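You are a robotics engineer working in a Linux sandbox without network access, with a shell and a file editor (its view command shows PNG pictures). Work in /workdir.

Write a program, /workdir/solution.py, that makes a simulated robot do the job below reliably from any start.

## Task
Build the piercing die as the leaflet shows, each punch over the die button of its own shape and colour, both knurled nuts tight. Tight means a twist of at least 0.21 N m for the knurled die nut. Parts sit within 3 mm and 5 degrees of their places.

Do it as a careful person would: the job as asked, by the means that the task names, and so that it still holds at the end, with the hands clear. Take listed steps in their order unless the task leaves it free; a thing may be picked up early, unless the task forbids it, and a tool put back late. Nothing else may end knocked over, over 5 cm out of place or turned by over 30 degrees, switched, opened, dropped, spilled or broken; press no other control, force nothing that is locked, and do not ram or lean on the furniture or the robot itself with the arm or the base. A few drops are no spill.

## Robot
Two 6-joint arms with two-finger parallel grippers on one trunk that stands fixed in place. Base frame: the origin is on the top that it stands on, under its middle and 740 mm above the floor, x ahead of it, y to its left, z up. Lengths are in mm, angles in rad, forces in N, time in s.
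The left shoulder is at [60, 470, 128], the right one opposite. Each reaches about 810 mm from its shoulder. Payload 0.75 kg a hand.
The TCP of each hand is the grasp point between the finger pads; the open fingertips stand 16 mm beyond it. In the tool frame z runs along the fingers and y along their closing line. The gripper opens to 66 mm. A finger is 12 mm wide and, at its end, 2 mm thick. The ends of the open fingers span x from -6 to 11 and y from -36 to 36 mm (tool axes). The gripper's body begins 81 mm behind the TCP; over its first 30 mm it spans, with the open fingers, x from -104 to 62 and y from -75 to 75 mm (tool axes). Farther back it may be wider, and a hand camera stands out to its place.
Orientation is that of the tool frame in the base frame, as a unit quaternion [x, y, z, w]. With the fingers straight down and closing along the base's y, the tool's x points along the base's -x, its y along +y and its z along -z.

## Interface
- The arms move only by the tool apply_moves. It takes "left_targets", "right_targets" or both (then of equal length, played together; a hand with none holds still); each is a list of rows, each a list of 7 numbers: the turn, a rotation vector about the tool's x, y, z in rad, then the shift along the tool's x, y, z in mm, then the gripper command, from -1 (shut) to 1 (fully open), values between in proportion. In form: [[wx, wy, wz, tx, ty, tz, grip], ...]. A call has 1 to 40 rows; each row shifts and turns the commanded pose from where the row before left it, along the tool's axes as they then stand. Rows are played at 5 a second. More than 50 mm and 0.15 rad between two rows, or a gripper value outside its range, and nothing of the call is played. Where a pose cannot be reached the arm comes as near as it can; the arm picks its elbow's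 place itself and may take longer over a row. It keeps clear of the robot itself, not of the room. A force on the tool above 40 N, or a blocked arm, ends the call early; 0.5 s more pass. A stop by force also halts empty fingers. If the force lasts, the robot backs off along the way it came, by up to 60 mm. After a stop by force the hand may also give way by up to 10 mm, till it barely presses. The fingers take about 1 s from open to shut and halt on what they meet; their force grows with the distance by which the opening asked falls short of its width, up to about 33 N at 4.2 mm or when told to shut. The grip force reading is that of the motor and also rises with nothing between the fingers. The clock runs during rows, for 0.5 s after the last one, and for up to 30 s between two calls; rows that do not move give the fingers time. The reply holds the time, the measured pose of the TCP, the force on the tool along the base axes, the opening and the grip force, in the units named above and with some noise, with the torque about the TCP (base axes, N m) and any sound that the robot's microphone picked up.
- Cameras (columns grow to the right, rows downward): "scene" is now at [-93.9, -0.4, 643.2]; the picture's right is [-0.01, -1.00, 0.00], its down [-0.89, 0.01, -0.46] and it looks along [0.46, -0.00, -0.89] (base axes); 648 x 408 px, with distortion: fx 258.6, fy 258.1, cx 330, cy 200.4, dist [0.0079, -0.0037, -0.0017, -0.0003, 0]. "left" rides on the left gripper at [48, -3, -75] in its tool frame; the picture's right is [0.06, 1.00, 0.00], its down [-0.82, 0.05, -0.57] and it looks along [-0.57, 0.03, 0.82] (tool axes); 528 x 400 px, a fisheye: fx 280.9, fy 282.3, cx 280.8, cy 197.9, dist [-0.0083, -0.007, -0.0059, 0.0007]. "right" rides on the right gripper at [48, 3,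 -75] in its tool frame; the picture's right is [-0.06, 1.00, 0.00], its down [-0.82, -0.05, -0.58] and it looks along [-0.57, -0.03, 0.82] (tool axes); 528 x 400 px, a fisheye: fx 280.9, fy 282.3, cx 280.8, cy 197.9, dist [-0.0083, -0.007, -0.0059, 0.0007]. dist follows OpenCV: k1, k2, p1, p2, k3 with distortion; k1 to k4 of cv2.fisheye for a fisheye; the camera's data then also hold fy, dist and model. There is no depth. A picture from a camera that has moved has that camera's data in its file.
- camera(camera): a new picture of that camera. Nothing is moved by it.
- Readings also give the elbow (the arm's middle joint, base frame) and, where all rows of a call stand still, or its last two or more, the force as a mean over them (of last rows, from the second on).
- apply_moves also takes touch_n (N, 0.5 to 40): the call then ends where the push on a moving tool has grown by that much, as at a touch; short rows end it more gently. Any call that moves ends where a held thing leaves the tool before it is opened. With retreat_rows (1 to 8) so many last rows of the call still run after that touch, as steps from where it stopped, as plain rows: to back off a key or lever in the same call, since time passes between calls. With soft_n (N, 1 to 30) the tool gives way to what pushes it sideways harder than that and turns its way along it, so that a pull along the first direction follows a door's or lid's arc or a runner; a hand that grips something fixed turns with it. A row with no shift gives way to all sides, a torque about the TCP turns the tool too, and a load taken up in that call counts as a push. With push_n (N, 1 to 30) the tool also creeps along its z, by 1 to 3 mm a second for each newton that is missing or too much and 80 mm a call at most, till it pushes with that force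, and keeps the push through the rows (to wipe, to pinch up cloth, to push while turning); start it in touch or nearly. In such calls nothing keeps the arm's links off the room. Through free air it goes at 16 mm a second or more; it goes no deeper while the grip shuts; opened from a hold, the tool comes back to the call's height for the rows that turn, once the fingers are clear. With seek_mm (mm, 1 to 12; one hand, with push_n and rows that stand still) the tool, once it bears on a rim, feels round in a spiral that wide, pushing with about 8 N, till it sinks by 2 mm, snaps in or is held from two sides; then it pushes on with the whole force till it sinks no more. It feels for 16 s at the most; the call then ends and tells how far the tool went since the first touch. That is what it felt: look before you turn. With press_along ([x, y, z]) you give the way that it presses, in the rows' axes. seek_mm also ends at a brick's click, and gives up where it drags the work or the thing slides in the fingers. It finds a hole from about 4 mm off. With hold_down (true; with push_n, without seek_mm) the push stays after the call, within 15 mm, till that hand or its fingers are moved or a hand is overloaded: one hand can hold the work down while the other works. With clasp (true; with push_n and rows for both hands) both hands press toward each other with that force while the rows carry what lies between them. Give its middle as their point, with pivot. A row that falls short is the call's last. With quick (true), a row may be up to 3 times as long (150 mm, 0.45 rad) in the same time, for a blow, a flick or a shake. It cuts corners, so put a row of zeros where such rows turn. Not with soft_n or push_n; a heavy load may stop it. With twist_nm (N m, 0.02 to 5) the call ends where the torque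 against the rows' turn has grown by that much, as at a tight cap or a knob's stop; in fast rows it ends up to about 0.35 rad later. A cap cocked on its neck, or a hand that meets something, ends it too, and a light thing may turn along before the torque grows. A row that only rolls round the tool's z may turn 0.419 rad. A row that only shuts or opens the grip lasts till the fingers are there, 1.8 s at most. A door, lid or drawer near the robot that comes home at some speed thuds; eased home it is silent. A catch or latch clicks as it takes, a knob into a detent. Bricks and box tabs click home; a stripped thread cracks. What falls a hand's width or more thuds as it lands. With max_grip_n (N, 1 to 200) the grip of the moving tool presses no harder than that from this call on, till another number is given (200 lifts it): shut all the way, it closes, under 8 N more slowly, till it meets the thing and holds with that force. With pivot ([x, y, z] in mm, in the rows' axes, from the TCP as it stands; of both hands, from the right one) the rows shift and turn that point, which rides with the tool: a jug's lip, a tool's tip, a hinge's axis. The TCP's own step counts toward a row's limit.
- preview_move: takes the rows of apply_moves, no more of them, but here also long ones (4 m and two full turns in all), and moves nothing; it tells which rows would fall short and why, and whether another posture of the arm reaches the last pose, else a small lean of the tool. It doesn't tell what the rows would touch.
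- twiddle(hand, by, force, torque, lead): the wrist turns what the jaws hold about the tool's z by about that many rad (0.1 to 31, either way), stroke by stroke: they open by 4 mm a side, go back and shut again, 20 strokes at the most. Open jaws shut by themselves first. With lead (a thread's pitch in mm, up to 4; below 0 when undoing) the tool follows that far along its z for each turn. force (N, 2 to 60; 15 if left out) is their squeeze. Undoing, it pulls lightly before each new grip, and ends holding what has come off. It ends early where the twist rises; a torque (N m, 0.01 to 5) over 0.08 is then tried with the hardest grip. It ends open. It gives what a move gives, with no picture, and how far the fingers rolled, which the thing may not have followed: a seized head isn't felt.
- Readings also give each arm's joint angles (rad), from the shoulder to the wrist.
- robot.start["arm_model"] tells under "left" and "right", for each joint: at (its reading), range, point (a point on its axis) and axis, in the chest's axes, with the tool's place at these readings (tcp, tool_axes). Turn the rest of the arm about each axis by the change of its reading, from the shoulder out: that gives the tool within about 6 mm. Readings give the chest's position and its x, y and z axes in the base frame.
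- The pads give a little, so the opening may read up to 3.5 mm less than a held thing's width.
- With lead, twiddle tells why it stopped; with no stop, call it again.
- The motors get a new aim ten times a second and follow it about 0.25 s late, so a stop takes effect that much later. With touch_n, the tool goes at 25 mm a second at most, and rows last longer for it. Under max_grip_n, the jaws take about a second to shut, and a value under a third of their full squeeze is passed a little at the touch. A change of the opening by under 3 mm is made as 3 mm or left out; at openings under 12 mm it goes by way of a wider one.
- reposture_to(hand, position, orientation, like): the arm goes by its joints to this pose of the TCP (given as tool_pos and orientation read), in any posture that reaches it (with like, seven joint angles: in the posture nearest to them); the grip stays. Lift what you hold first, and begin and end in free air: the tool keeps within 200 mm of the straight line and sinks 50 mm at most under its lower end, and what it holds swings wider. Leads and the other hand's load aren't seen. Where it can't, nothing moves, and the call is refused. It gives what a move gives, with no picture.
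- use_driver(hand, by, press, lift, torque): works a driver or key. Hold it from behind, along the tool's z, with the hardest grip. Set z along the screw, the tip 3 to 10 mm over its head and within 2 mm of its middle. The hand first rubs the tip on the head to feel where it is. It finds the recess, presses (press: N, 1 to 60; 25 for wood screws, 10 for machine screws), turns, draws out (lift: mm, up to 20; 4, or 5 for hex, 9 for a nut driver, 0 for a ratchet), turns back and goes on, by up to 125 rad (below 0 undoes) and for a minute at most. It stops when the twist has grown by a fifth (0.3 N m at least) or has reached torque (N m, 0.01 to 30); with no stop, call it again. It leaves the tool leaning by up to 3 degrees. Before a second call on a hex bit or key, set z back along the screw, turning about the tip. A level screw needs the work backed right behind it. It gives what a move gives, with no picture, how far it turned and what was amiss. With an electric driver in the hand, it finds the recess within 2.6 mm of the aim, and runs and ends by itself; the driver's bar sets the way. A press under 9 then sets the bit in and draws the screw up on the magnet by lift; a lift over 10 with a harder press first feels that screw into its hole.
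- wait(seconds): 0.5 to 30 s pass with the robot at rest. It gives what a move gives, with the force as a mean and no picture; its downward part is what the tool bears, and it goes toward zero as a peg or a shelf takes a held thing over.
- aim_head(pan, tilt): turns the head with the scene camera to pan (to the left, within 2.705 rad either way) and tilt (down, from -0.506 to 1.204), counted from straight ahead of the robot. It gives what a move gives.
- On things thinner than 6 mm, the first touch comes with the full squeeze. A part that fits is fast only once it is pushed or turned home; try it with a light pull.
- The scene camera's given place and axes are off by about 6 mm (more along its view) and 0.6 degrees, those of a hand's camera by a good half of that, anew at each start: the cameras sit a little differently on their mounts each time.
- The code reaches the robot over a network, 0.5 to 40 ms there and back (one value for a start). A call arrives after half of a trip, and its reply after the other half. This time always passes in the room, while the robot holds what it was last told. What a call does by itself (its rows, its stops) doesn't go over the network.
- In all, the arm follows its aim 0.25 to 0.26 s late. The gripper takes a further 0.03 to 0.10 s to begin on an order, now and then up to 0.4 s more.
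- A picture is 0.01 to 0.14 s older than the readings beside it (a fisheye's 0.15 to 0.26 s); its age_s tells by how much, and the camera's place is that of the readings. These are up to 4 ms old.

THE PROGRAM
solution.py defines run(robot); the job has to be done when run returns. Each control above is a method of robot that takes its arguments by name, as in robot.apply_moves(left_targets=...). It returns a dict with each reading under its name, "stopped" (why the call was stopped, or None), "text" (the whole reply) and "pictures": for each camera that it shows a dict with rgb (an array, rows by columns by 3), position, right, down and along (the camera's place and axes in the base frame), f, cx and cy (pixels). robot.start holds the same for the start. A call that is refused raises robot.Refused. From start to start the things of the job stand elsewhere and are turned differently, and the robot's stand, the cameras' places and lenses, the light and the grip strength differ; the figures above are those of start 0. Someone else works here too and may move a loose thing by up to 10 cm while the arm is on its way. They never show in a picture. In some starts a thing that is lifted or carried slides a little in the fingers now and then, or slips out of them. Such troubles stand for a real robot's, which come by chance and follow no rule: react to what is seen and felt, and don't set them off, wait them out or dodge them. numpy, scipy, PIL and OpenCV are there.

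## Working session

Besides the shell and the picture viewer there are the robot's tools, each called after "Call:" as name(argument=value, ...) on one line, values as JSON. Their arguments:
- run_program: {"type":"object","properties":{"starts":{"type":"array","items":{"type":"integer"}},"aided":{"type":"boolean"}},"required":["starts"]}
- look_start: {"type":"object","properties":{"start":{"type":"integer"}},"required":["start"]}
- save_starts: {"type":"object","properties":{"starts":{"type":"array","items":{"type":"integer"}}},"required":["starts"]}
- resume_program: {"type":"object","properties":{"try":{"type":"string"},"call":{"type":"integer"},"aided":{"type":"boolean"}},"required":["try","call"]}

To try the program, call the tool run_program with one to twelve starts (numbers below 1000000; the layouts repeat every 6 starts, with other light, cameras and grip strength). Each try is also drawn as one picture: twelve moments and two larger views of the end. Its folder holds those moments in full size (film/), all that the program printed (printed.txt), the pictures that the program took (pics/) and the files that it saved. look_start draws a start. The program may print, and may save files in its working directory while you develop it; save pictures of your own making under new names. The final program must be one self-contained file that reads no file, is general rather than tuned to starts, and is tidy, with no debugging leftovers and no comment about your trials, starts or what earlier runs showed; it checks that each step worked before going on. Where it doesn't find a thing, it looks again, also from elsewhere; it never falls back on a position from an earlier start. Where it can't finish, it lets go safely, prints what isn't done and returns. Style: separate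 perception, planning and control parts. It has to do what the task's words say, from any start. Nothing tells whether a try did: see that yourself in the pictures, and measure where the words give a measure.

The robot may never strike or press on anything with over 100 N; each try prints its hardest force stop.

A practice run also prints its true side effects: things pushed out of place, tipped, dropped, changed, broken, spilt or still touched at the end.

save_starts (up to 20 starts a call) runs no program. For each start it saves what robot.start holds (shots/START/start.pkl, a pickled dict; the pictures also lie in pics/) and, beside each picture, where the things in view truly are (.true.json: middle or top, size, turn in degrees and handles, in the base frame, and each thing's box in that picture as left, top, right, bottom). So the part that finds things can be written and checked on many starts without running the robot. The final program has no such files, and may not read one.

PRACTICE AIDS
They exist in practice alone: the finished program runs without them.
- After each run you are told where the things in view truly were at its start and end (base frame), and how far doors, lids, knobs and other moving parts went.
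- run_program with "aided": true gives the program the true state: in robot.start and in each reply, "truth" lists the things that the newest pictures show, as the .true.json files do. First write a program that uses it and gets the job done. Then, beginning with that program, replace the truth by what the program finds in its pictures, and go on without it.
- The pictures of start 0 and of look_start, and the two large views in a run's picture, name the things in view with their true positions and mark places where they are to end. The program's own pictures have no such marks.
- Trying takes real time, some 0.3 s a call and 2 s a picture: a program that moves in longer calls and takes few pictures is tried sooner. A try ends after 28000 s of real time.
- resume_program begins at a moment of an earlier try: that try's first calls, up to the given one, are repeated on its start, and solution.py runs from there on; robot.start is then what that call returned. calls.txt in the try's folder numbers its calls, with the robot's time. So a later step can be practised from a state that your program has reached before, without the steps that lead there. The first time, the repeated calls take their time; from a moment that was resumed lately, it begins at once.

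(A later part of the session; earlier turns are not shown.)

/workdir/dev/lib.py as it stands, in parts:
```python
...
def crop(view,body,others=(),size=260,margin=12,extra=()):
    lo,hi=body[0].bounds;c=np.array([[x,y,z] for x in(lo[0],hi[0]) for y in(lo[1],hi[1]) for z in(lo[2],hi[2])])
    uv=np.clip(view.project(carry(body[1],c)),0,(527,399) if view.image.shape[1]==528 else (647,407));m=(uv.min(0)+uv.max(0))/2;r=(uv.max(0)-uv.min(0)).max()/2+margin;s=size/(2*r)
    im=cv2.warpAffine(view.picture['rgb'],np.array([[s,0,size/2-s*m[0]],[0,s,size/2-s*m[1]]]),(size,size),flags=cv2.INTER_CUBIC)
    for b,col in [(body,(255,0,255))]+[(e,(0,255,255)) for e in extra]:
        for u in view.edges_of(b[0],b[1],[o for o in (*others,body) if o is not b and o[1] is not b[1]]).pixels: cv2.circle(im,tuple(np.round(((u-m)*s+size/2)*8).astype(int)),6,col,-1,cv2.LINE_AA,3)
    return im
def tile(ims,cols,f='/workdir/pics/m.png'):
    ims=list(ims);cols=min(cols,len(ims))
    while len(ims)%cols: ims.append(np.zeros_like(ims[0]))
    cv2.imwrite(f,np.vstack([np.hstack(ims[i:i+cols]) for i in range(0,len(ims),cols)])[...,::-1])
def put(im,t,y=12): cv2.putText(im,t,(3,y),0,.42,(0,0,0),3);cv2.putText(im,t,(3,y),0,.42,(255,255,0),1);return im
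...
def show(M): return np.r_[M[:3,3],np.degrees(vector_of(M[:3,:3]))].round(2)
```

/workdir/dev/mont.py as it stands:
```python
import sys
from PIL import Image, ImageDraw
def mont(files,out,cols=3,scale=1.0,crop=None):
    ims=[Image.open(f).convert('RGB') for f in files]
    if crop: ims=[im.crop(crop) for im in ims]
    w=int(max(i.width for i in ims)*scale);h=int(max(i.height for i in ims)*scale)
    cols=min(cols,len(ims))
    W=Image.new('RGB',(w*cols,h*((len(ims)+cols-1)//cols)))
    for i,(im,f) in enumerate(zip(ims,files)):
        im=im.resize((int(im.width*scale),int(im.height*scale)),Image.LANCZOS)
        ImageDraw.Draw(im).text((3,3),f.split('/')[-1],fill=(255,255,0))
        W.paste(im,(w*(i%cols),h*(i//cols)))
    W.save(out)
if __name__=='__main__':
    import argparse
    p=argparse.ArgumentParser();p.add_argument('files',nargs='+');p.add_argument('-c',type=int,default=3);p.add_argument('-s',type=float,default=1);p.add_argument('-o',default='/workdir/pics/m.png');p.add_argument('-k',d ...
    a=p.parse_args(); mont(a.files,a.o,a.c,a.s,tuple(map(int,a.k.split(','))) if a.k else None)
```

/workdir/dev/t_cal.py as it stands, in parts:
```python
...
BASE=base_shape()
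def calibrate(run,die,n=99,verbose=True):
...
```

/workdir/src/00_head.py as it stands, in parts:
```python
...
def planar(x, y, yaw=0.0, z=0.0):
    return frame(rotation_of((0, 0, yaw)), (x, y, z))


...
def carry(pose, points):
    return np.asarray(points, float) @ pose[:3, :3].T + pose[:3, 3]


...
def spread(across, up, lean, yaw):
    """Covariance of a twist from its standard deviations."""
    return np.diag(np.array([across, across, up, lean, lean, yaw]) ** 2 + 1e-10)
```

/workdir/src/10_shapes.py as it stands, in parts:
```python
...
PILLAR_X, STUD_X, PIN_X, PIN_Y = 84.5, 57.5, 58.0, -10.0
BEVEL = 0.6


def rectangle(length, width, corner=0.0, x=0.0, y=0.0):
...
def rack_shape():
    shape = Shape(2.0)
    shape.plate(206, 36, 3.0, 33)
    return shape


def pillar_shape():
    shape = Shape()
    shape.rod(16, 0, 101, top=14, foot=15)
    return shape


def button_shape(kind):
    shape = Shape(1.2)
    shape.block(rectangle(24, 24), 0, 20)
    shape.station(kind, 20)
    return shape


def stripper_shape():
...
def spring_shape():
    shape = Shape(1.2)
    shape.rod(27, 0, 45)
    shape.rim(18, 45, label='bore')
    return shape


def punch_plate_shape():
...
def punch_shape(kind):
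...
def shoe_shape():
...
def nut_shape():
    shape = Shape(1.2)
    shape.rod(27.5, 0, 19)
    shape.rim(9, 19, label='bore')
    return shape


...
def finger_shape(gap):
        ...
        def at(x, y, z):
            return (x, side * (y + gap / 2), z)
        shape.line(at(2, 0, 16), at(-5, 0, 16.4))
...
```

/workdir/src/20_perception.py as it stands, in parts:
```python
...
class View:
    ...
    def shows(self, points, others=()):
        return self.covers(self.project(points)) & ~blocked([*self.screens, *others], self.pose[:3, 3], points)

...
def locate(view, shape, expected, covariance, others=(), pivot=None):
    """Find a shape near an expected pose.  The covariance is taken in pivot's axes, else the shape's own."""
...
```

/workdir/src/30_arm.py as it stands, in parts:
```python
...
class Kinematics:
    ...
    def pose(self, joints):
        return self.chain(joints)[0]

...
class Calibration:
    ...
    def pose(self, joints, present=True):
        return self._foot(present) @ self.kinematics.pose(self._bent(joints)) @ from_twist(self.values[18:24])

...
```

View /workdir/start0/pics/000_scene.png

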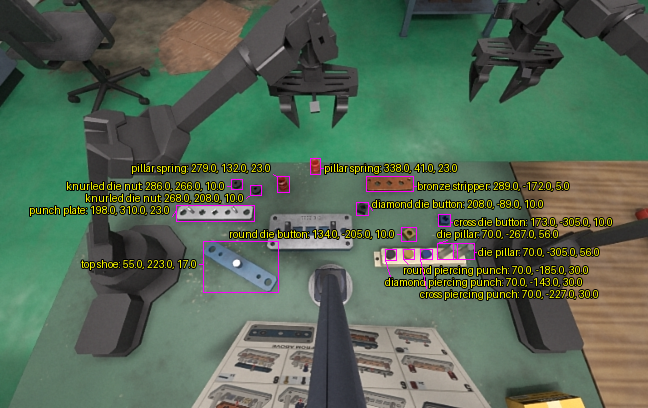

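```bash
cd /workdir; ls start0 start0/pics runs/004_start3 runs/004_start3/pics | head -80; cat dev/meas3.py; python3 - <<'E'
import json
d=json.load(open('/workdir/shots/3/pics/000_scene.true.json'))
for t in (d if isinstance(d,list) else d.get('things',d)): print(t)
E
```

```text
runs/004_start3:
calls.txt
film
film.png
log.pkl
pics
printed.txt
solution.py

runs/004_start3/pics:
000_left.json
000_left.png
000_right.json
000_right.png
000_scene.json
000_scene.png
003_left.json
003_left.png
006_left.json
006_left.png
008_left.json
008_left.png
010_left.json
010_left.png
013_left.json
013_left.png
015_left.json
015_left.png
017_left.json
017_left.png
020_left.json
020_left.png
022_left.json
022_left.png
024_left.json
024_left.png
027_left.json
027_left.png
029_left.json
029_left.png
031_left.json
031_left.png
035_left.json
035_left.png
037_left.json
037_left.png
040_left.json
040_left.png
042_left.json
042_left.png
044_left.json
044_left.png
047_left.json
047_left.png
049_left.json
049_left.png
052_left.json
052_left.png
057_right.json
057_right.png
059_right.json
059_right.png
062_right.json
062_right.png
064_right.json
064_right.png
067_right.json
067_right.png
069_right.json
069_right.png
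071_right.json
071_right.png
074_right.json
074_right.png
076_right.json
076_right.png
078_right.json
078_right.png
081_right.json
081_right.png
from meas1 import *
from kin0 import *
from scipy.optimize import least_squares
L=[l for l in pics('006_start3') if l.get('tag')=='finger']
L=[l for l in L if l['r'][l['cam']+'_finger_gap']>15]
mount={h:inv(tool(l['r'],h))@campose(l['pic']) for l in L for h in [l['cam']]}
def se3(x): return T(Rot.from_rotvec(x[3:]).as_matrix(),x[:3])
def lines(g,gap):
    A=np.array([g[0],g[1],16]);B=np.array([-g[0],g[2],g[10]]);C=np.array([g[3],g[4],-40]);A2=np.array([g[5],g[6],g[7]]);D=np.array([g[8],g[9],-20])
    P=[];Dd=[]
    for s in(-1,1):
        for a,b,t in((A,B,np.linspace(.2,.8,8)),(B,C,np.linspace(.05,.95,30)),(A2,D,np.linspace(.05,.9,24))):
            p=a+t[:,None]*(b-a);p[:,1]=s*(p[:,1]+gap/2);d=(b-a)*(1,s,1);P.append(p);Dd.append(np.tile(d/np.linalg.norm(d),(len(t),1)))
    return np.vstack(P),np.vstack(Dd)
g0=np.array([5.5,0,0,-24,4,5.5,2,16,15,13,16.]);x=np.r_[g0,np.zeros(12)];x0=x.copy()
def cam(x,h): return inv(T(p=x[11:17][:3] if h=='left' else x[17:20])@mount[h]@se3(np.r_[0,0,0,x[14:17] if h=='left' else x[20:23]]))
for rng in(12,10,8,6,4,3,2,2,1.5):
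    obs=[]
    for l in L:
        h=l['cam'];gap=l['r'][h+'_finger_gap'];P,D=lines(x,gap);C=cam(x,h);p=l['pic']
        uv=proj(p,app(C,P));t=proj(p,app(C,P+.1*D))-uv;t/=np.linalg.norm(t,axis=1)[:,None];n=np.c_[-t[:,1],t[:,0]]
        off,st,sg=edges(p['rgb'].astype(np.float32),uv,n,rng,20);obs.append((n,(uv*n).sum(1)+off,st/(st+30)))
    def res(x):
        return np.concatenate([((proj(l['pic'],app(cam(x,l['cam']),lines(x,l['r'][l['cam']+'_finger_gap'])[0]))*n).sum(1)-d)*w for l,(n,d,w) in zip(L,obs)]+[(x-x0)/np.r_[[10]*11,[10,10,10,.005,.005,.005]*2]])
    s=least_squares(res,x,loss='soft_l1',f_scale=rng/8);x=s.x
print(x[:11],x[11:14],np.degrees(x[14:17]),x[17:20],np.degrees(x[20:23]),np.median(np.abs(s.fun)))
for h in mount: print(h,np.round(mount[h],4).tolist())
ims=[]
for l in (L[0],L[2],L[5],L[8]):
    h=l['cam'];im=cv2.resize(l['pic']['rgb'],None,fx=2,fy=2,interpolation=cv2.INTER_CUBIC)
    for u in proj(l['pic'],app(cam(x,h),lines(x,l['r'][h+'_finger_gap'])[0])):cv2.circle(im,tuple(np.round((u*2+.5)*8).astype(int)),8,(255,0,255),-1,cv2.LINE_AA,3)
    ims.append(im[220:720,130:930])
save(np.vstack([np.hstack(ims[:2]),np.hstack(ims[2:])]))
{'name': 'die pillar', 'centre': [230.0, 355.0, 56.0], 'size': [16.0, 16.0, 101.0], 'yaw': -90.0, 'tilt': 0, 'foot_top_z': [5.0, 106.0], 'box': [134, 163, 161, 190]}
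{'name': 'die pillar', 'centre': [230.0, 317.0, 56.0], 'size': [16.0, 16.0, 101.0], 'yaw': -90.0, 'tilt': 0, 'foot_top_z': [5.0, 106.0], 'box': [155, 164, 179, 190]}
{'name': 'round die button', 'centre': [58.0, 159.0, 10.0], 'size': [24.0, 24.0, 20.0], 'yaw': -92.0, 'tilt': 0, 'foot_top_z': [0.0, 20.0], 'box': [234, 266, 251, 281]}
{'name': 'diamond die button', 'centre': [170.0, 209.0, 10.0], 'size': [24.0, 24.0, 20.0], 'yaw': -110.0, 'tilt': 0, 'foot_top_z': [0.0, 20.0], 'box': [217, 210, 235, 227]}
{'name': 'cross die button', 'centre': [183.0, 268.0, 10.0], 'size': [24.0, 24.0, 20.0], 'yaw': -85.0, 'tilt': 0, 'foot_top_z': [0.0, 20.0], 'box': [190, 204, 206, 219]}
{'name': 'bronze stripper', 'centre': [-21.0, 260.0, 5.0], 'size': [132.0, 42.0, 10.0], 'yaw': -89.0, 'tilt': 0, 'foot_top_z': [0.0, 10.0], 'box': [142, 303, 221, 329]}
{'name': 'pillar spring', 'centre': [104.0, 166.0, 23.0], 'size': [28.0, 28.0, 45.0], 'yaw': -75.0, 'tilt': 0, 'foot_top_z': [0.0, 45.0], 'box': [232, 238, 251, 258]}
{'name': 'pillar spring', 'centre': [71.0, 78.0, 23.0], 'size': [28.0, 28.0, 45.0], 'yaw': -91.0, 'tilt': 0, 'foot_top_z': [0.0, 45.0], 'box': [277, 256, 294, 275]}
{'name': 'punch plate', 'centre': [147.0, -282.0, 23.0], 'size': [202.0, 40.0, 46.0], 'yaw': -89.0, 'tilt': 0, 'foot_top_z': [0.0, 46.0], 'box': [417, 224, 520, 245]}
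{'name': 'round piercing punch', 'centre': [230.0, 235.0, 30.0], 'size': [22.0, 22.0, 50.0], 'yaw': -90.0, 'tilt': 0, 'foot_top_z': [5.0, 55.0], 'box': [206, 177, 219, 191]}
{'name': 'diamond piercing punch', 'centre': [230.0, 193.0, 30.0], 'size': [22.0, 22.0, 50.0], 'yaw': -90.0, 'tilt': 0, 'foot_top_z': [5.0, 55.0], 'box': [227, 177, 239, 191]}
{'name': 'cross piercing punch', 'centre': [230.0, 277.0, 30.0], 'size': [22.0, 22.0, 50.0], 'yaw': -90.0, 'tilt': 0, 'foot_top_z': [5.0, 55.0], 'box': [185, 177, 199, 190]}
{'name': 'top shoe', 'centre': [277.0, -211.0, 17.0], 'size': [202.0, 40.0, 33.0], 'yaw': -76.0, 'tilt': 0, 'foot_top_z': [0.0, 33.0], 'box': [379, 162, 472, 195]}
{'name': 'knurled die nut', 'centre': [45.0, -101.0, 10.0], 'size': [28.0, 28.0, 19.0], 'yaw': 76.0, 'tilt': 0, 'foot_top_z': [0.0, 19.0], 'box': [373, 275, 389, 291]}
{'name': 'knurled die nut', 'centre': [62.0, -266.0, 10.0], 'size': [28.0, 28.0, 19.0], 'yaw': 110.0, 'tilt': 0, 'foot_top_z': [0.0, 19.0], 'box': [459, 267, 477, 283]}
{'name': 'screw carton', 'centre': [545.0, 460.0, 30.0], 'size': [110.0, 70.0, 60.0], 'yaw': -85.0, 'tilt': 0, 'foot_top_z': [0.0, 60.0], 'box': [113, 53, 175, 94]}
```

```bash
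cd /workdir/dev; cat > t_parts.py <<'E'
from t_cal import *
import json
TR=json.load(open('/workdir/shots/3/pics/000_scene.true.json'))
TR=TR if isinstance(TR,list) else TR['things']
def shape_of(n):
    if 'pillar spring' in n: return spring_shape()
    if 'pillar' in n: return pillar_shape()
    if 'button' in n: return button_shape(n.split()[0])
    if 'stripper' in n: return stripper_shape()
    if 'plate' in n: return punch_plate_shape()
    if 'punch' in n: return punch_shape(n.split()[0])
    if 'shoe' in n: return shoe_shape()
    if 'nut' in n: return nut_shape()
def bodies(TR):
    return [(t['name'],Body(shape_of(t['name']),planar(*t['centre'][:2],t['yaw']*DEG,t['foot_top_z'][0]))) for t in TR if shape_of(t['name'])]
if __name__=='__main__':
    die=pickle.load(open('die.pkl','rb'));print(die)
E
python3 t_parts.py; python3 mont.py ../runs/004_start3/pics/0{35,37,40,42,44,47,49,52}_left.png -c 3
```

```text
({'L': np.float64(215.64968808429657), 'W': np.float64(95.00350134240337), 'c': np.float64(7.606518519403797), 'H': np.float64(23.37159685812677), 'pk': np.float64(26.080124394354534), 'pk2': np.float64(25.941398720149092), 'px': np.float64(34.13621281080977), 'hx': 85, 'hd': np.float64(16.96558692521124), 'bl': np.float64(13.34583177687056), 'bw': np.float64(41.6034913485003), 'bx': np.float64(58.33882450148102), 'by': np.float64(0.016384442236968503), 'bh': np.float64(13.087061908391266), 'nx': np.float64(57.931323692939465), 'ny': np.float64(-9.839372179851136), 'nd': np.float64(5.585753802902131), 'nh': np.float64(28.009019569721687)}, [[{'position': array([147.6,  -2.3, 245.1]), 'right': array([-0.06,  1.  ,  0.03]), 'down': array([0.93, 0.04, 0.36]), 'along': array([ 0.36,  0.05, -0.93]), 'f': 280.9, 'cx': 280.8, 'cy': 197.9, 'fy': 282.3, 'dist': array([-0.01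, -0.01, -0.01,  0.  ]), 'model': 'fisheye', 'age_s': 0.22, 'rgb': array([[[2, 3, 1],
        [0, 0, 0],
        [2, 2, 2],
        ...,
        [0, 0, 0],
        [0, 0, 0],
        [0, 0, 0]],

       [[0, 0, 0],
        [0, 0, 0],
        [1, 1, 1],
        ...,
        [2, 0, 0],
        [0, 0, 0],
        [0, 0, 0]],

       [[1, 1, 1],
        [2, 1, 2],
        [2, 1, 1],
        ...,
        [1, 0, 1],
        [1, 0, 1],
        [0, 0, 0]],

       ...,

       [[0, 0, 0],
        [0, 0, 0],
        [1, 0, 0],
        ...,
        [1, 0, 0],
        [0, 0, 0],
        [0, 0, 0]],

       [[0, 0, 0],
        [0, 0, 0],
        [0, 0, 0],
        ...,
        [2, 0, 1],
        [1, 0, 0],
        [0, 0, 0]],

       [[0, 0, 0],
        [0, 1, 0],
        [0, 0, 0],
        ...,
        [1, 2, 3],
        [0, 0, 0],
        [0, 0, 0]]], shape=(400, 528, 3), dtype=uint8)}, array([[ -0.99,  -0.11,   0.05,  -9.55],
       [ -0.09,   0.93,   0.36, -73.34],
       [ -0.09,   0.35,  -0.93, 210.93],
       [  0.  ,   0.  ,   0.  ,   1.  ]]), 'left'], [{'position': array([148.6,  -3.5, 189.1]), 'right': array([-0.06,  1.  ,  0.02]), 'down': array([0.93, 0.05, 0.35]), 'along': array([ 0.35,  0.04, -0.94]), 'f': 280.9, 'cx': 280.8, 'cy': 197.9, 'fy': 282.3, 'dist': array([-0.01, -0.01, -0.01,  0.  ]), 'model': 'fisheye', 'age_s': 0.206, 'rgb': array([[[2, 2, 3],
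        [1, 0, 0],
        [0, 0, 0],
        ...,
        [2, 1, 2],
        [2, 2, 2],
        [0, 1, 1]],

       [[0, 0, 0],
        [0, 0, 0],
        [0, 0, 0],
        ...,
        [0, 0, 1],
        [1, 0, 2],
        [3, 3, 3]],

       [[3, 0, 1],
        [1, 0, 1],
        [2, 1, 2],
        ...,
        [0, 0, 0],
        [0, 0, 0],
        [3, 3, 2]],

       ...,

       [[0, 2, 0],
        [0, 0, 0],
        [0, 0, 0],
        ...,
        [3, 2, 2],
        [2, 2, 2],
        [1, 1, 2]],

       [[0, 1, 0],
        [0, 0, 0],
        [0, 1, 0],
        ...,
        [3, 3, 3],
        [1, 2, 1],
        [1, 1, 0]],

       [[0, 0, 0],
        [0, 0, 0],
        [0, 1, 0],
        ...,
        [0, 0, 0],
        [0, 0, 0],
        [1, 2, 0]]], shape=(400, 528, 3), dtype=uint8)}, array([[ -0.99,  -0.11,   0.04,  -4.31],
       [ -0.09,   0.93,   0.36, -52.07],
       [ -0.08,   0.35,  -0.93, 159.91],
       [  0.  ,   0.  ,   0.  ,   1.  ]]), 'left'], [{'position': array([106. ,  34.8, 169. ]), 'right': array([-0.06,  1.  ,  0.04]), 'down': array([0.82, 0.03, 0.58]), 'along': array([ 0.57,  0.06, -0.82]), 'f': 280.9, 'cx': 280.8, 'cy': 197.9, 'fy': 282.3, 'dist': array([-0.01, -0.01, -0.01,  0.  ]), 'model': 'fisheye', 'age_s': 0.225, 'rgb': array([[[3, 2, 2],
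        [2, 1, 1],
        [0, 0, 0],
        ...,
        [2, 2, 1],
        [2, 1, 0],
        [2, 0, 0]],

       [[3, 3, 4],
        [2, 2, 2],
        [0, 0, 0],
        ...,
        [1, 1, 1],
        [1, 2, 2],
        [0, 0, 0]],

       [[0, 0, 0],
        [0, 0, 0],
        [0, 0, 0],
        ...,
        [1, 0, 1],
        [1, 1, 1],
        [0, 0, 0]],

       ...,

       [[0, 0, 0],
        [0, 0, 1],
        [0, 0, 0],
        ...,
        [0, 0, 2],
        [0, 1, 0],
        [0, 0, 0]],

       [[0, 0, 0],
        [0, 0, 0],
        [1, 0, 0],
        ...,
        [0, 1, 2],
        [0, 1, 1],
        [0, 0, 0]],

       [[0, 0, 1],
        [0, 1, 1],
        [0, 0, 0],
        ...,
        [0, 0, 0],
        [0, 0, 1],
        [0, 0, 0]]], shape=(400, 528, 3), dtype=uint8)}, array([[ -0.99,  -0.12,   0.04, -46.29],
       [ -0.07,   0.82,   0.57, -48.  ],
       [ -0.1 ,   0.56,  -0.82, 145.53],
       [  0.  ,   0.  ,   0.  ,   1.  ]]), 'left'], [{'position': array([105.7, -42.1, 180.1]), 'right': array([-0.06,  1.  ,  0.01]), 'down': array([0.81, 0.04, 0.58]), 'along': array([ 0.58,  0.04, -0.81]), 'f': 280.9, 'cx': 280.8, 'cy': 197.9, 'fy': 282.3, 'dist': array([-0.01, -0.01, -0.01,  0.  ]), 'model': 'fisheye', 'age_s': 0.222, 'rgb': array([[[0, 0, 0],
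        [0, 0, 0],
        [0, 0, 0],
        ...,
        [0, 0, 0],
        [0, 0, 0],
        [0, 0, 0]],

       [[0, 0, 0],
        [0, 0, 0],
        [0, 0, 0],
        ...,
        [3, 2, 2],
        [1, 0, 0],
        [0, 0, 0]],

       [[0, 0, 0],
        [0, 1, 0],
        [0, 2, 0],
        ...,
        [0, 1, 0],
        [2, 2, 0],
        [0, 0, 0]],

       ...,

       [[0, 0, 0],
        [0, 1, 0],
        [0, 0, 0],
        ...,
        [0, 0, 1],
        [2, 3, 2],
        [3, 3, 3]],

       [[0, 0, 0],
        [0, 1, 0],
        [0, 0, 0],
        ...,
        [0, 0, 0],
        [1, 2, 2],
        [1, 3, 4]],

       [[0, 0, 0],
        [2, 0, 1],
        [0, 0, 0],
        ...,
        [0, 1, 0],
        [0, 2, 1],
        [0, 0, 0]]], shape=(400, 528, 3), dtype=uint8)}, array([[ -0.99,  -0.11,   0.01,  33.93],
       [ -0.09,   0.81,   0.58, -49.07],
       [ -0.07,   0.57,  -0.82, 161.94],
       [  0.  ,   0.  ,   0.  ,   1.  ]]), 'left'], [{'position': array([132.4,  11.4, 215.4]), 'right': array([0.66, 0.75, 0.03]), 'down': array([ 0.67, -0.61,  0.42]), 'along': array([ 0.33, -0.26, -0.91]), 'f': 280.9, 'cx': 280.8, 'cy': 197.9, 'fy': 282.3, 'dist': array([-0.01, -0.01, -0.01,  0.  ]), 'model': 'fisheye', 'age_s': 0.21, 'rgb': array([[[0, 0, 0],
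        [0, 1, 0],
        [1, 1, 0],
        ...,
        [0, 0, 0],
        [0, 0, 1],
        [1, 0, 1]],

       [[0, 0, 0],
        [1, 1, 0],
        [1, 0, 0],
        ...,
        [1, 0, 0],
        [2, 1, 1],
        [1, 0, 0]],

       [[1, 1, 2],
        [0, 0, 1],
        [0, 0, 0],
        ...,
        [3, 3, 2],
        [4, 2, 3],
        [2, 2, 2]],

       ...,

       [[0, 0, 0],
        [0, 0, 0],
        [2, 3, 3],
        ...,
        [0, 0, 0],
        [0, 0, 0],
        [0, 0, 0]],

       [[0, 0, 0],
        [0, 0, 0],
        [3, 2, 3],
        ...,
        [0, 0, 0],
        [0, 0, 0],
        [0, 0, 0]],

       [[0, 0, 0],
        [1, 0, 0],
        [1, 0, 1],
        ...,
        [3, 1, 1],
        [0, 0, 0],
        [2, 2, 0]]], shape=(400, 528, 3), dtype=uint8)}, array([[ -0.78,   0.62,   0.04,  -1.14],
       [  0.58,   0.7 ,   0.42, -59.23],
       [  0.23,   0.35,  -0.91, 187.18],
       [  0.  ,   0.  ,   0.  ,   1.  ]]), 'left'], [{'position': array([148. ,   2.7, 246.8]), 'right': array([1.  , 0.06, 0.02]), 'down': array([ 0.05, -0.94,  0.34]), 'along': array([ 0.04, -0.34, -0.94]), 'f': 280.9, 'cx': 280.8, 'cy': 197.9, 'fy': 282.3, 'dist': array([-0.01, -0.01, -0.01,  0.  ]), 'model': 'fisheye', 'age_s': 0.218, 'rgb': array([[[2, 1, 0],
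        [1, 0, 0],
        [0, 0, 0],
        ...,
        [0, 2, 2],
        [0, 1, 2],
        [0, 0, 1]],

       [[2, 0, 0],
        [0, 0, 0],
        [0, 0, 0],
        ...,
        [0, 0, 0],
        [0, 0, 1],
        [1, 0, 1]],

       [[3, 2, 1],
        [2, 1, 1],
        [0, 1, 1],
        ...,
        [0, 0, 0],
        [2, 1, 2],
        [1, 1, 1]],

       ...,

       [[3, 2, 3],
        [2, 0, 2],
        [0, 0, 0],
        ...,
        [0, 0, 0],
        [1, 1, 1],
        [1, 1, 3]],

       [[0, 0, 0],
        [0, 0, 0],
        [0, 0, 0],
        ...,
        [0, 0, 0],
        [0, 0, 0],
        [0, 0, 0]],

       [[0, 0, 0],
        [0, 0, 0],
        [1, 1, 0],
        ...,
        [0, 0, 0],
        [0, 0, 0],
        [0, 1, 0]]], shape=(400, 528, 3), dtype=uint8)}, array([[ -0.12,   0.99,   0.04,   1.67],
       [  0.94,   0.1 ,   0.34, -73.55],
       [  0.33,   0.08,  -0.94, 214.49],
       [  0.  ,   0.  ,   0.  ,   1.  ]]), 'left'], [{'position': array([147.1,  49.8, 174.3]), 'right': array([1.  , 0.05, 0.02]), 'down': array([ 0.05, -0.95,  0.31]), 'along': array([ 0.03, -0.31, -0.95]), 'f': 280.9, 'cx': 280.8, 'cy': 197.9, 'fy': 282.3, 'dist': array([-0.01, -0.01, -0.01,  0.  ]), 'model': 'fisheye', 'age_s': 0.238, 'rgb': array([[[1, 3, 2],
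        [0, 2, 0],
        [0, 0, 0],
        ...,
        [0, 0, 0],
        [0, 0, 0],
        [0, 0, 0]],

       [[0, 0, 0],
        [0, 0, 0],
        [0, 1, 1],
        ...,
        [0, 0, 0],
        [0, 0, 0],
        [0, 0, 0]],

       [[0, 0, 0],
        [0, 0, 0],
        [1, 3, 1],
        ...,
        [0, 0, 0],
        [0, 1, 0],
        [1, 1, 2]],

       ...,

       [[0, 0, 0],
        [0, 0, 0],
        [1, 2, 2],
        ...,
        [0, 0, 0],
        [0, 0, 0],
        [0, 0, 1]],

       [[0, 0, 0],
        [0, 0, 0],
        [1, 1, 1],
        ...,
        [0, 0, 0],
        [0, 0, 0],
        [1, 0, 2]],

       [[0, 0, 0],
        [0, 1, 0],
        [0, 0, 0],
        ...,
        [3, 2, 2],
        [1, 1, 1],
        [0, 0, 1]]], shape=(400, 528, 3), dtype=uint8)}, array([[ -0.11,   0.99,   0.04,   0.88],
       [  0.95,   0.09,   0.31,   0.73],
       [  0.3 ,   0.07,  -0.95, 161.8 ],
       [  0.  ,   0.  ,   0.  ,   1.  ]]), 'left'], [{'position': array([149.4, -25.9, 186.6]), 'right': array([1.  , 0.06, 0.02]), 'down': array([ 0.05, -0.94,  0.34]), 'along': array([ 0.04, -0.33, -0.94]), 'f': 280.9, 'cx': 280.8, 'cy': 197.9, 'fy': 282.3, 'dist': array([-0.01, -0.01, -0.01,  0.  ]), 'model': 'fisheye', 'age_s': 0.224, 'rgb': array([[[2, 1, 2],
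        [0, 0, 0],
        [1, 0, 0],
        ...,
        [2, 3, 1],
        [0, 0, 0],
        [0, 0, 0]],

       [[4, 1, 2],
        [0, 0, 0],
        [2, 1, 2],
        ...,
        [2, 3, 2],
        [0, 0, 0],
        [0, 0, 0]],

       [[0, 0, 0],
        [0, 0, 0],
        [1, 1, 1],
        ...,
        [1, 1, 0],
        [0, 0, 0],
        [0, 0, 0]],

       ...,

       [[0, 0, 0],
        [0, 0, 0],
        [3, 3, 1],
        ...,
        [3, 2, 2],
        [2, 1, 1],
        [1, 2, 1]],

       [[0, 0, 0],
        [1, 0, 0],
        [1, 1, 1],
        ...,
        [0, 0, 0],
        [0, 0, 0],
        [1, 2, 1]],

       [[1, 0, 1],
        [0, 1, 0],
        [2, 2, 3],
        ...,
        [3, 1, 1],
        [1, 1, 1],
        [0, 0, 0]]], shape=(400, 528, 3), dtype=uint8)}, array([[ -0.12,   0.99,   0.04,   6.37],
       [  0.94,   0.1 ,   0.34, -79.34],
       [  0.33,   0.08,  -0.94, 148.55],
       [  0.  ,   0.  ,   0.  ,   1.  ]]), 'left'], [{'position': array([145.6, 131.8, 199.3]), 'right': array([ 1.  ,  0.06, -0.01]), 'down': array([ 0.05, -0.67,  0.74]), 'along': array([ 0.04, -0.74, -0.67]), 'f': 280.9, 'cx': 280.8, 'cy': 197.9, 'fy': 282.3, 'dist': array([-0.01, -0.01, -0.01,  0.  ]), 'model': 'fisheye', 'age_s': 0.236, 'rgb': array([[[0, 0, 0],
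        [0, 0, 0],
        [1, 1, 1],
        ...,
        [1, 2, 1],
        [0, 0, 0],
        [0, 0, 0]],

       [[0, 1, 0],
        [0, 0, 0],
        [0, 0, 0],
        ...,
        [0, 0, 0],
        [0, 0, 0],
        [0, 0, 0]],

       [[0, 1, 1],
        [0, 0, 0],
        [0, 0, 0],
        ...,
        [0, 0, 0],
        [0, 0, 0],
        [0, 0, 0]],

       ...,

       [[0, 0, 0],
        [0, 0, 0],
        [0, 0, 0],
        ...,
        [0, 0, 0],
        [0, 0, 0],
        [0, 0, 0]],

       [[1, 1, 1],
        [0, 0, 0],
        [0, 0, 0],
        ...,
        [0, 0, 0],
        [0, 0, 0],
        [0, 0, 0]],

       [[3, 0, 1],
        [2, 1, 1],
        [2, 1, 2],
        ...,
        [0, 0, 0],
        [0, 2, 0],
        [6, 5, 5]]], shape=(400, 528, 3), dtype=uint8)}, array([[ -0.11,   0.99,  -0.02,   0.97],
       [  0.66,   0.09,   0.74, -44.03],
       [  0.74,   0.08,  -0.67, 217.84],
       [  0.  ,   0.  ,   0.  ,   1.  ]]), 'left'], [{'position': array([162. ,  39.9, 216.2]), 'right': array([ 0.75, -0.66,  0.01]), 'down': array([-0.6 , -0.68,  0.42]), 'along': array([-0.27, -0.32, -0.91]), 'f': 280.9, 'cx': 280.8, 'cy': 197.9, 'fy': 282.3, 'dist': array([-0.01, -0.01, -0.01,  0.  ]), 'model': 'fisheye', 'age_s': 0.224, 'rgb': array([[[0, 0, 0],
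        [0, 0, 0],
        [0, 0, 0],
        ...,
        [1, 0, 0],
        [0, 0, 0],
        [1, 2, 1]],

       [[0, 0, 1],
        [0, 0, 0],
        [0, 0, 0],
        ...,
        [1, 0, 1],
        [0, 0, 0],
        [1, 1, 1]],

       [[1, 1, 0],
        [2, 2, 2],
        [1, 2, 2],
        ...,
        [0, 0, 1],
        [0, 0, 0],
        [0, 0, 0]],

       ...,

       [[0, 0, 0],
        [0, 0, 0],
        [0, 0, 0],
        ...,
        [3, 3, 3],
        [0, 0, 1],
        [1, 1, 1]],

       [[0, 0, 0],
        [2, 1, 1],
        [0, 1, 0],
        ...,
        [0, 0, 0],
        [0, 0, 0],
        [0, 0, 0]],

       [[0, 0, 0],
        [3, 2, 2],
        [2, 2, 1],
        ...,
        [0, 0, 0],
        [0, 0, 0],
        [0, 0, 1]]], shape=(400, 528, 3), dtype=uint8)}, array([[  0.62,   0.79,   0.02,  18.79],
       [  0.71,  -0.57,   0.41, -50.78],
       [  0.34,  -0.24,  -0.91, 192.57],
       [  0.  ,   0.  ,   0.  ,   1.  ]]), 'left'], [{'position': array([171.5,  21.3, 203.5]), 'right': array([ 0.07, -1.  , -0.03]), 'down': array([-0.91, -0.07,  0.42]), 'along': array([-0.42, -0.  , -0.91]), 'f': 280.9, 'cx': 280.8, 'cy': 197.9, 'fy': 282.3, 'dist': array([-0.01, -0.01, -0.01,  0.  ]), 'model': 'fisheye', 'age_s': 0.222, 'rgb': array([[[1, 2, 1],
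        [0, 0, 0],
        [0, 0, 0],
        ...,
        [0, 0, 0],
        [1, 0, 1],
        [1, 1, 2]],

       [[0, 0, 0],
        [0, 0, 0],
        [0, 0, 0],
        ...,
        [0, 0, 0],
        [0, 0, 1],
        [2, 2, 2]],

       [[1, 1, 0],
        [1, 1, 0],
        [0, 0, 0],
        ...,
        [1, 0, 0],
        [0, 0, 0],
        [0, 0, 1]],

       ...,

       [[2, 1, 1],
        [2, 1, 1],
        [1, 0, 1],
        ...,
        [0, 0, 0],
        [0, 0, 0],
        [0, 0, 0]],

       [[0, 0, 0],
        [0, 0, 0],
        [0, 0, 0],
        ...,
        [0, 0, 0],
        [0, 0, 0],
        [0, 0, 0]],

       [[0, 0, 0],
        [0, 0, 0],
        [0, 0, 0],
        ...,
        [0, 0, 0],
        [0, 0, 0],
        [0, 0, 0]]], shape=(400, 528, 3), dtype=uint8)}, array([[  0.99,   0.12,  -0.02,  26.19],
       [  0.12,  -0.9 ,   0.41, -61.79],
       [  0.03,  -0.41,  -0.91, 172.43],
       [  0.  ,   0.  ,   0.  ,   1.  ]]), 'left'], [{'position': array([277.6,  26.3, 197.4]), 'right': array([ 0.06, -1.  , -0.03]), 'down': array([-0.58, -0.06,  0.81]), 'along': array([-0.81, -0.03, -0.58]), 'f': 280.9, 'cx': 280.8, 'cy': 197.9, 'fy': 282.3, 'dist': array([-0.01, -0.01, -0.01,  0.  ]), 'model': 'fisheye', 'age_s': 0.209, 'rgb': array([[[0, 0, 0],
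        [0, 0, 0],
        [0, 0, 0],
        ...,
        [0, 0, 0],
        [0, 0, 0],
        [0, 0, 0]],

       [[0, 0, 1],
        [2, 2, 2],
        [1, 1, 1],
        ...,
        [0, 1, 0],
        [0, 0, 0],
        [0, 0, 0]],

       [[2, 0, 0],
        [1, 1, 1],
        [0, 0, 0],
        ...,
        [1, 1, 1],
        [0, 0, 0],
        [0, 0, 0]],

       ...,

       [[0, 0, 0],
        [0, 0, 0],
        [1, 0, 0],
        ...,
        [0, 0, 1],
        [2, 3, 3],
        [5, 5, 4]],

       [[0, 2, 0],
        [0, 1, 1],
        [0, 1, 0],
        ...,
        [1, 1, 1],
        [0, 1, 1],
        [1, 2, 1]],

       [[1, 3, 1],
        [1, 1, 2],
        [2, 3, 2],
        ...,
        [4, 3, 3],
        [1, 1, 0],
        [0, 0, 0]]], shape=(400, 528, 3), dtype=uint8)}, array([[  0.99,   0.11,  -0.06,  26.32],
       [  0.11,  -0.58,   0.8 , -71.49],
       [  0.05,  -0.8 ,  -0.59, 200.  ],
       [  0.  ,   0.  ,   0.  ,   1.  ]]), 'left'], [{'position': array([240.9, 112.5, 187.8]), 'right': array([ 0.74, -0.67, -0.04]), 'down': array([-0.37, -0.46,  0.81]), 'along': array([-0.56, -0.58, -0.59]), 'f': 280.9, 'cx': 280.8, 'cy': 197.9, 'fy': 282.3, 'dist': array([-0.01, -0.01, -0.01,  0.  ]), 'model': 'fisheye', 'age_s': 0.231, 'rgb': array([[[2, 4, 5],
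        [0, 0, 0],
        [0, 0, 0],
        ...,
        [1, 0, 0],
        [0, 0, 0],
        [0, 0, 0]],

       [[1, 4, 3],
        [1, 0, 0],
        [0, 1, 0],
        ...,
        [1, 1, 2],
        [0, 0, 0],
        [3, 2, 1]],

       [[4, 1, 0],
        [2, 0, 0],
        [3, 3, 3],
        ...,
        [2, 3, 3],
        [0, 1, 1],
        [1, 1, 3]],

       ...,

       [[0, 0, 0],
        [0, 0, 0],
        [0, 0, 0],
        ...,
        [1, 0, 0],
        [0, 0, 1],
        [0, 0, 0]],

       [[0, 0, 0],
        [1, 2, 0],
        [0, 0, 0],
        ...,
        [1, 1, 1],
        [1, 1, 0],
        [0, 0, 0]],

       [[0, 0, 0],
        [0, 1, 0],
        [0, 0, 0],
        ...,
        [0, 0, 1],
        [0, 0, 0],
        [1, 1, 2]]], shape=(400, 528, 3), dtype=uint8)}, array([[  0.63,   0.77,  -0.06,  20.29],
       [  0.49,  -0.34,   0.8 , -50.94],
       [  0.6 ,  -0.54,  -0.59, 209.8 ],
       [  0.  ,   0.  ,   0.  ,   1.  ]]), 'left'], [{'position': array([146.1,  -2.1, 243.8]), 'right': array([-1.  ,  0.06, -0.03]), 'down': array([0.05, 0.94, 0.33]), 'along': array([ 0.05,  0.33, -0.94]), 'f': 280.9, 'cx': 280.8, 'cy': 197.9, 'fy': 282.3, 'dist': array([-0.01, -0.01, -0.01,  0.  ]), 'model': 'fisheye', 'age_s': 0.231, 'rgb': array([[[0, 0, 0],
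        [1, 0, 0],
        [1, 0, 0],
        ...,
        [1, 2, 2],
        [1, 0, 0],
        [0, 0, 0]],

       [[0, 0, 0],
        [0, 0, 0],
        [0, 0, 0],
        ...,
        [0, 0, 0],
        [0, 0, 0],
        [0, 0, 0]],

       [[0, 1, 0],
        [0, 1, 0],
        [0, 0, 0],
        ...,
        [0, 0, 0],
        [1, 1, 1],
        [0, 0, 0]],

       ...,

       [[0, 0, 0],
        [0, 0, 0],
        [0, 0, 0],
        ...,
        [2, 1, 1],
        [1, 1, 1],
        [3, 3, 3]],

       [[0, 0, 0],
        [0, 0, 1],
        [0, 1, 0],
        ...,
        [0, 0, 0],
        [0, 0, 0],
        [0, 0, 0]],

       [[0, 0, 1],
        [0, 0, 0],
        [0, 0, 0],
        ...,
        [0, 0, 0],
        [0, 0, 0],
        [1, 1, 0]]], shape=(400, 528, 3), dtype=uint8)}, array([[ -0.02,  -1.  ,  -0.03,  -2.84],
       [ -0.95,   0.01,   0.32, -66.21],
       [ -0.32,   0.03,  -0.95, 217.8 ],
       [  0.  ,   0.  ,   0.  ,   1.  ]]), 'right'], [{'position': array([134.6,  -8.6, 196.2]), 'right': array([-0.67,  0.74, -0.05]), 'down': array([0.67, 0.63, 0.39]), 'along': array([ 0.33,  0.23, -0.92]), 'f': 280.9, 'cx': 280.8, 'cy': 197.9, 'fy': 282.3, 'dist': array([-0.01, -0.01, -0.01,  0.  ]), 'model': 'fisheye', 'age_s': 0.219, 'rgb': array([[[0, 0, 0],
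        [0, 0, 0],
        [0, 0, 0],
        ...,
        [0, 0, 0],
        [1, 2, 0],
        [1, 1, 2]],

       [[0, 0, 0],
        [0, 0, 0],
        [0, 0, 0],
        ...,
        [1, 3, 1],
        [0, 2, 0],
        [1, 1, 1]],

       [[1, 1, 1],
        [0, 0, 1],
        [1, 0, 1],
        ...,
        [2, 3, 3],
        [1, 3, 2],
        [1, 2, 1]],

       ...,

       [[0, 0, 0],
        [0, 0, 0],
        [0, 0, 0],
        ...,
        [1, 1, 0],
        [2, 2, 0],
        [1, 1, 1]],

       [[0, 1, 0],
        [0, 0, 0],
        [0, 0, 0],
        ...,
        [2, 2, 2],
        [2, 1, 1],
        [1, 0, 1]],

       [[0, 2, 0],
        [1, 1, 1],
        [1, 0, 1],
        ...,
        [0, 0, 0],
        [0, 0, 0],
        [0, 0, 0]]], shape=(400, 528, 3), dtype=uint8)}, array([[ -0.71,  -0.71,  -0.06,   4.19],
       [ -0.67,   0.64,   0.38, -45.59],
       [ -0.23,   0.31,  -0.92, 174.15],
       [  0.  ,   0.  ,   0.  ,   1.  ]]), 'right'], [{'position': array([148.2,   5.9, 197.8]), 'right': array([ 0.05,  1.  , -0.07]), 'down': array([ 0.94, -0.02,  0.35]), 'along': array([ 0.35, -0.08, -0.93]), 'f': 280.9, 'cx': 280.8, 'cy': 197.9, 'fy': 282.3, 'dist': array([-0.01, -0.01, -0.01,  0.  ]), 'model': 'fisheye', 'age_s': 0.207, 'rgb': array([[[0, 0, 0],
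        [0, 0, 0],
        [0, 0, 0],
        ...,
        [2, 2, 2],
        [1, 1, 0],
        [0, 0, 0]],

       [[0, 0, 0],
        [0, 0, 0],
        [0, 0, 0],
        ...,
        [0, 0, 0],
        [0, 0, 0],
        [0, 0, 0]],

       [[1, 2, 1],
        [1, 1, 1],
        [0, 0, 0],
        ...,
        [0, 1, 1],
        [0, 1, 0],
        [0, 0, 0]],

       ...,

       [[0, 0, 0],
        [0, 0, 0],
        [0, 0, 0],
        ...,
        [2, 3, 3],
        [1, 0, 1],
        [0, 0, 0]],

       [[0, 1, 0],
        [0, 0, 0],
        [0, 1, 0],
        ...,
        [0, 1, 1],
        [0, 0, 0],
        [0, 0, 0]],

       [[3, 3, 2],
        [0, 0, 0],
        [0, 0, 0],
        ...,
        [0, 0, 0],
        [0, 0, 0],
        [0, 0, 0]]], shape=(400, 528, 3), dtype=uint8)}, array([[ -1.  ,  -0.01,  -0.07,  10.24],
       [ -0.03,   0.93,   0.36, -51.03],
       [  0.07,   0.36,  -0.93, 171.09],
       [  0.  ,   0.  ,   0.  ,   1.  ]]), 'right'], [{'position': array([163.8, -12.2, 197.2]), 'right': array([-0.75, -0.66,  0.02]), 'down': array([-0.61,  0.7 ,  0.38]), 'along': array([-0.26,  0.28, -0.92]), 'f': 280.9, 'cx': 280.8, 'cy': 197.9, 'fy': 282.3, 'dist': array([-0.01, -0.01, -0.01,  0.  ]), 'model': 'fisheye', 'age_s': 0.21, 'rgb': array([[[1, 2, 2],
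        [0, 0, 0],
        [0, 0, 0],
        ...,
        [0, 0, 0],
        [0, 0, 0],
        [0, 0, 0]],

       [[0, 1, 1],
        [0, 0, 0],
        [1, 1, 0],
        ...,
        [1, 2, 1],
        [0, 1, 0],
        [0, 0, 0]],

       [[0, 0, 1],
        [0, 0, 0],
        [0, 0, 0],
        ...,
        [2, 2, 1],
        [2, 1, 1],
        [2, 1, 2]],

       ...,

       [[1, 1, 2],
        [0, 0, 0],
        [0, 0, 0],
        ...,
        [0, 0, 0],
        [1, 2, 1],
        [0, 1, 2]],

       [[0, 0, 1],
        [0, 0, 0],
        [0, 0, 0],
        ...,
        [0, 0, 0],
        [1, 2, 2],
        [0, 1, 0]],

       [[1, 1, 0],
        [0, 0, 0],
        [0, 0, 0],
        ...,
        [0, 0, 0],
        [0, 0, 0],
        [0, 2, 1]]], shape=(400, 528, 3), dtype=uint8)}, array([[  0.69,  -0.72,   0.02,  -5.07],
       [ -0.68,  -0.64,   0.36, -50.63],
       [ -0.24,  -0.27,  -0.93, 174.15],
       [  0.  ,   0.  ,   0.  ,   1.  ]]), 'right'], [{'position': array([172.1,   1.1, 198. ]), 'right': array([-0.06, -1.  ,  0.04]), 'down': array([-0.91,  0.07,  0.41]), 'along': array([-0.41, -0.01, -0.91]), 'f': 280.9, 'cx': 280.8, 'cy': 197.9, 'fy': 282.3, 'dist': array([-0.01, -0.01, -0.01,  0.  ]), 'model': 'fisheye', 'age_s': 0.231, 'rgb': array([[[1, 1, 2],
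        [0, 0, 0],
        [2, 2, 2],
        ...,
        [0, 0, 0],
        [0, 0, 0],
        [1, 1, 2]],

       [[1, 0, 2],
        [1, 0, 1],
        [0, 0, 0],
        ...,
        [0, 0, 0],
        [1, 1, 1],
        [0, 0, 0]],

       [[3, 2, 1],
        [0, 0, 1],
        [0, 0, 0],
        ...,
        [1, 1, 1],
        [0, 1, 1],
        [1, 2, 1]],

       ...,

       [[1, 0, 1],
        [0, 0, 0],
        [1, 1, 1],
        ...,
        [0, 0, 0],
        [0, 0, 0],
        [0, 0, 0]],

       [[0, 0, 1],
        [0, 0, 0],
        [1, 1, 1],
        ...,
        [1, 1, 2],
        [0, 0, 0],
        [0, 0, 0]],

       [[0, 0, 0],
        [0, 1, 0],
        [3, 3, 2],
        ...,
        [0, 1, 2],
        [0, 0, 0],
        [2, 4, 3]]], shape=(400, 528, 3), dtype=uint8)}, array([[  1.  ,  -0.01,   0.05,  -5.16],
       [ -0.03,  -0.92,   0.4 , -56.24],
       [  0.04,  -0.4 ,  -0.92, 172.92],
       [  0.  ,   0.  ,   0.  ,   1.  ]]), 'right']], {'left': array([[ True,  True,  True, ...,  True,  True,  True],
       [ True,  True,  True, ...,  True,  True,  True],
       [ True,  True,  True, ...,  True,  True,  True],
       ...,
       [ True,  True,  True, ...,  True,  True,  True],
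       [ True,  True,  True, ...,  True,  True,  True],
       [ True,  True,  True, ...,  True,  True,  True]], shape=(400, 528)), 'right': array([[ True,  True,  True, ...,  True,  True,  True],
       [ True,  True,  True, ...,  True,  True,  True],
       [ True,  True,  True, ...,  True,  True,  True],
       ...,
       [ True,  True,  True, ...,  True,  True,  True],
       [ True,  True,  True, ...,  True,  True,  True],
       [ True,  True,  True, ...,  True,  True,  True]], shape=(400, 528))})
```

View /workdir/pics/m.png

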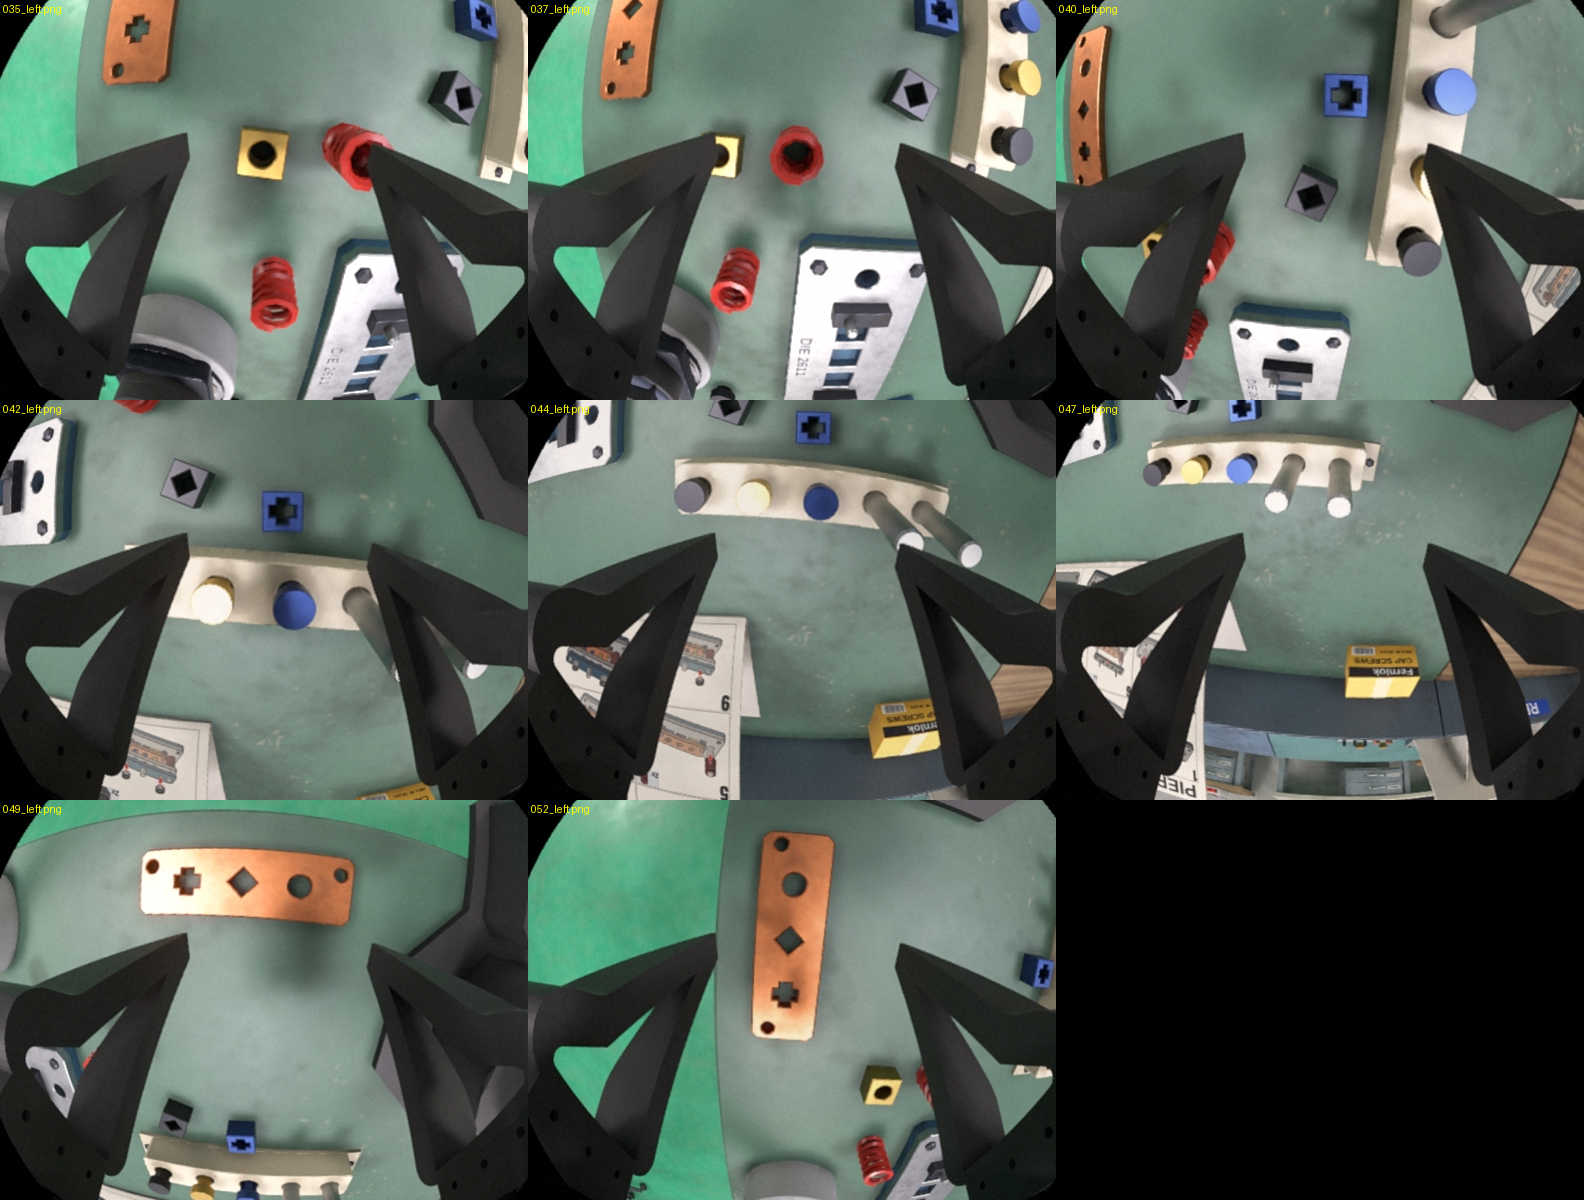

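```bash
cd /workdir; python3 - <<'E'
import re
s=open('src/10_shapes.py').read()
s=s.replace("return (x, side * (y + gap / 2), z)","return (x + TIP_X, side * (y + gap / 2), z)")
s=s.replace("BEVEL = 0.6\n","BEVEL = 0.6\nTIP_X, TIP_Z = 3.4, 16.0\n")
open('src/10_shapes.py','w').write(s)
E
cd dev; cat > t_parts.py <<'E'
from t_cal import *
import json
def truth(n):
    TR=json.load(open(f'/workdir/shots/{n}/pics/000_scene.true.json'));return TR if isinstance(TR,list) else TR['things']
def shape_of(n):
    if 'pillar spring' in n: return spring_shape()
    if 'pillar' in n: return pillar_shape()
    if 'button' in n: return button_shape(n.split()[0])
    if 'stripper' in n: return stripper_shape()
    if 'plate' in n: return punch_plate_shape()
    if 'punch' in n: return punch_shape(n.split()[0])
    if 'shoe' in n: return shoe_shape()
    if 'nut' in n: return nut_shape()
def bodies(TR):
    return [(t['name'],Body(shape_of(t['name']),planar(*t['centre'][:2],t['yaw']*DEG,t['foot_top_z'][0]))) for t in TR if shape_of(t['name'])]
if __name__=='__main__':
    die=planar(156,0,-93*DEG)
    V=calibrate('004_start3',die,verbose=False);pickle.dump({h:[(v.picture,v.pose,v.screens[0].pose) for v in V[h]] for h in V},open('v004.pkl','wb'))
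    B=bodies(truth(3));rack=Body(rack_shape(),planar(230,274,-90*DEG));allb=[b for n,b in B]+[rack,Body(BASE,die)]
    ims=[]
    for n,b in B+[('rack',rack)]:
        c=carry(b.pose,b.shape.middle)
        vs=sorted([v for h in V for v in V[h] if v.shows(c[None])[0]],key=lambda v:np.linalg.norm(v.pose[:3,3]-c))[:3]
        if not any(k in n for k in sys.argv[1].split(',')):continue
        for v in vs:
            o=[x for x in allb if x is not b]
            f=locate(v,b.shape,b.pose,spread(4,1,.01,.05),o)
            ims.append(put(crop(v,Body(b.shape,f.pose),o),f'{n} {f.quality:.2f} {show(f.pose)[:3]-b.pose[:3,3]}'.replace('piercing','').replace('die ','')))
    tile(ims,6)
E
python3 t_parts.py button,spring,nut,piercing,"die pillar"
```

```text
(no output)
```

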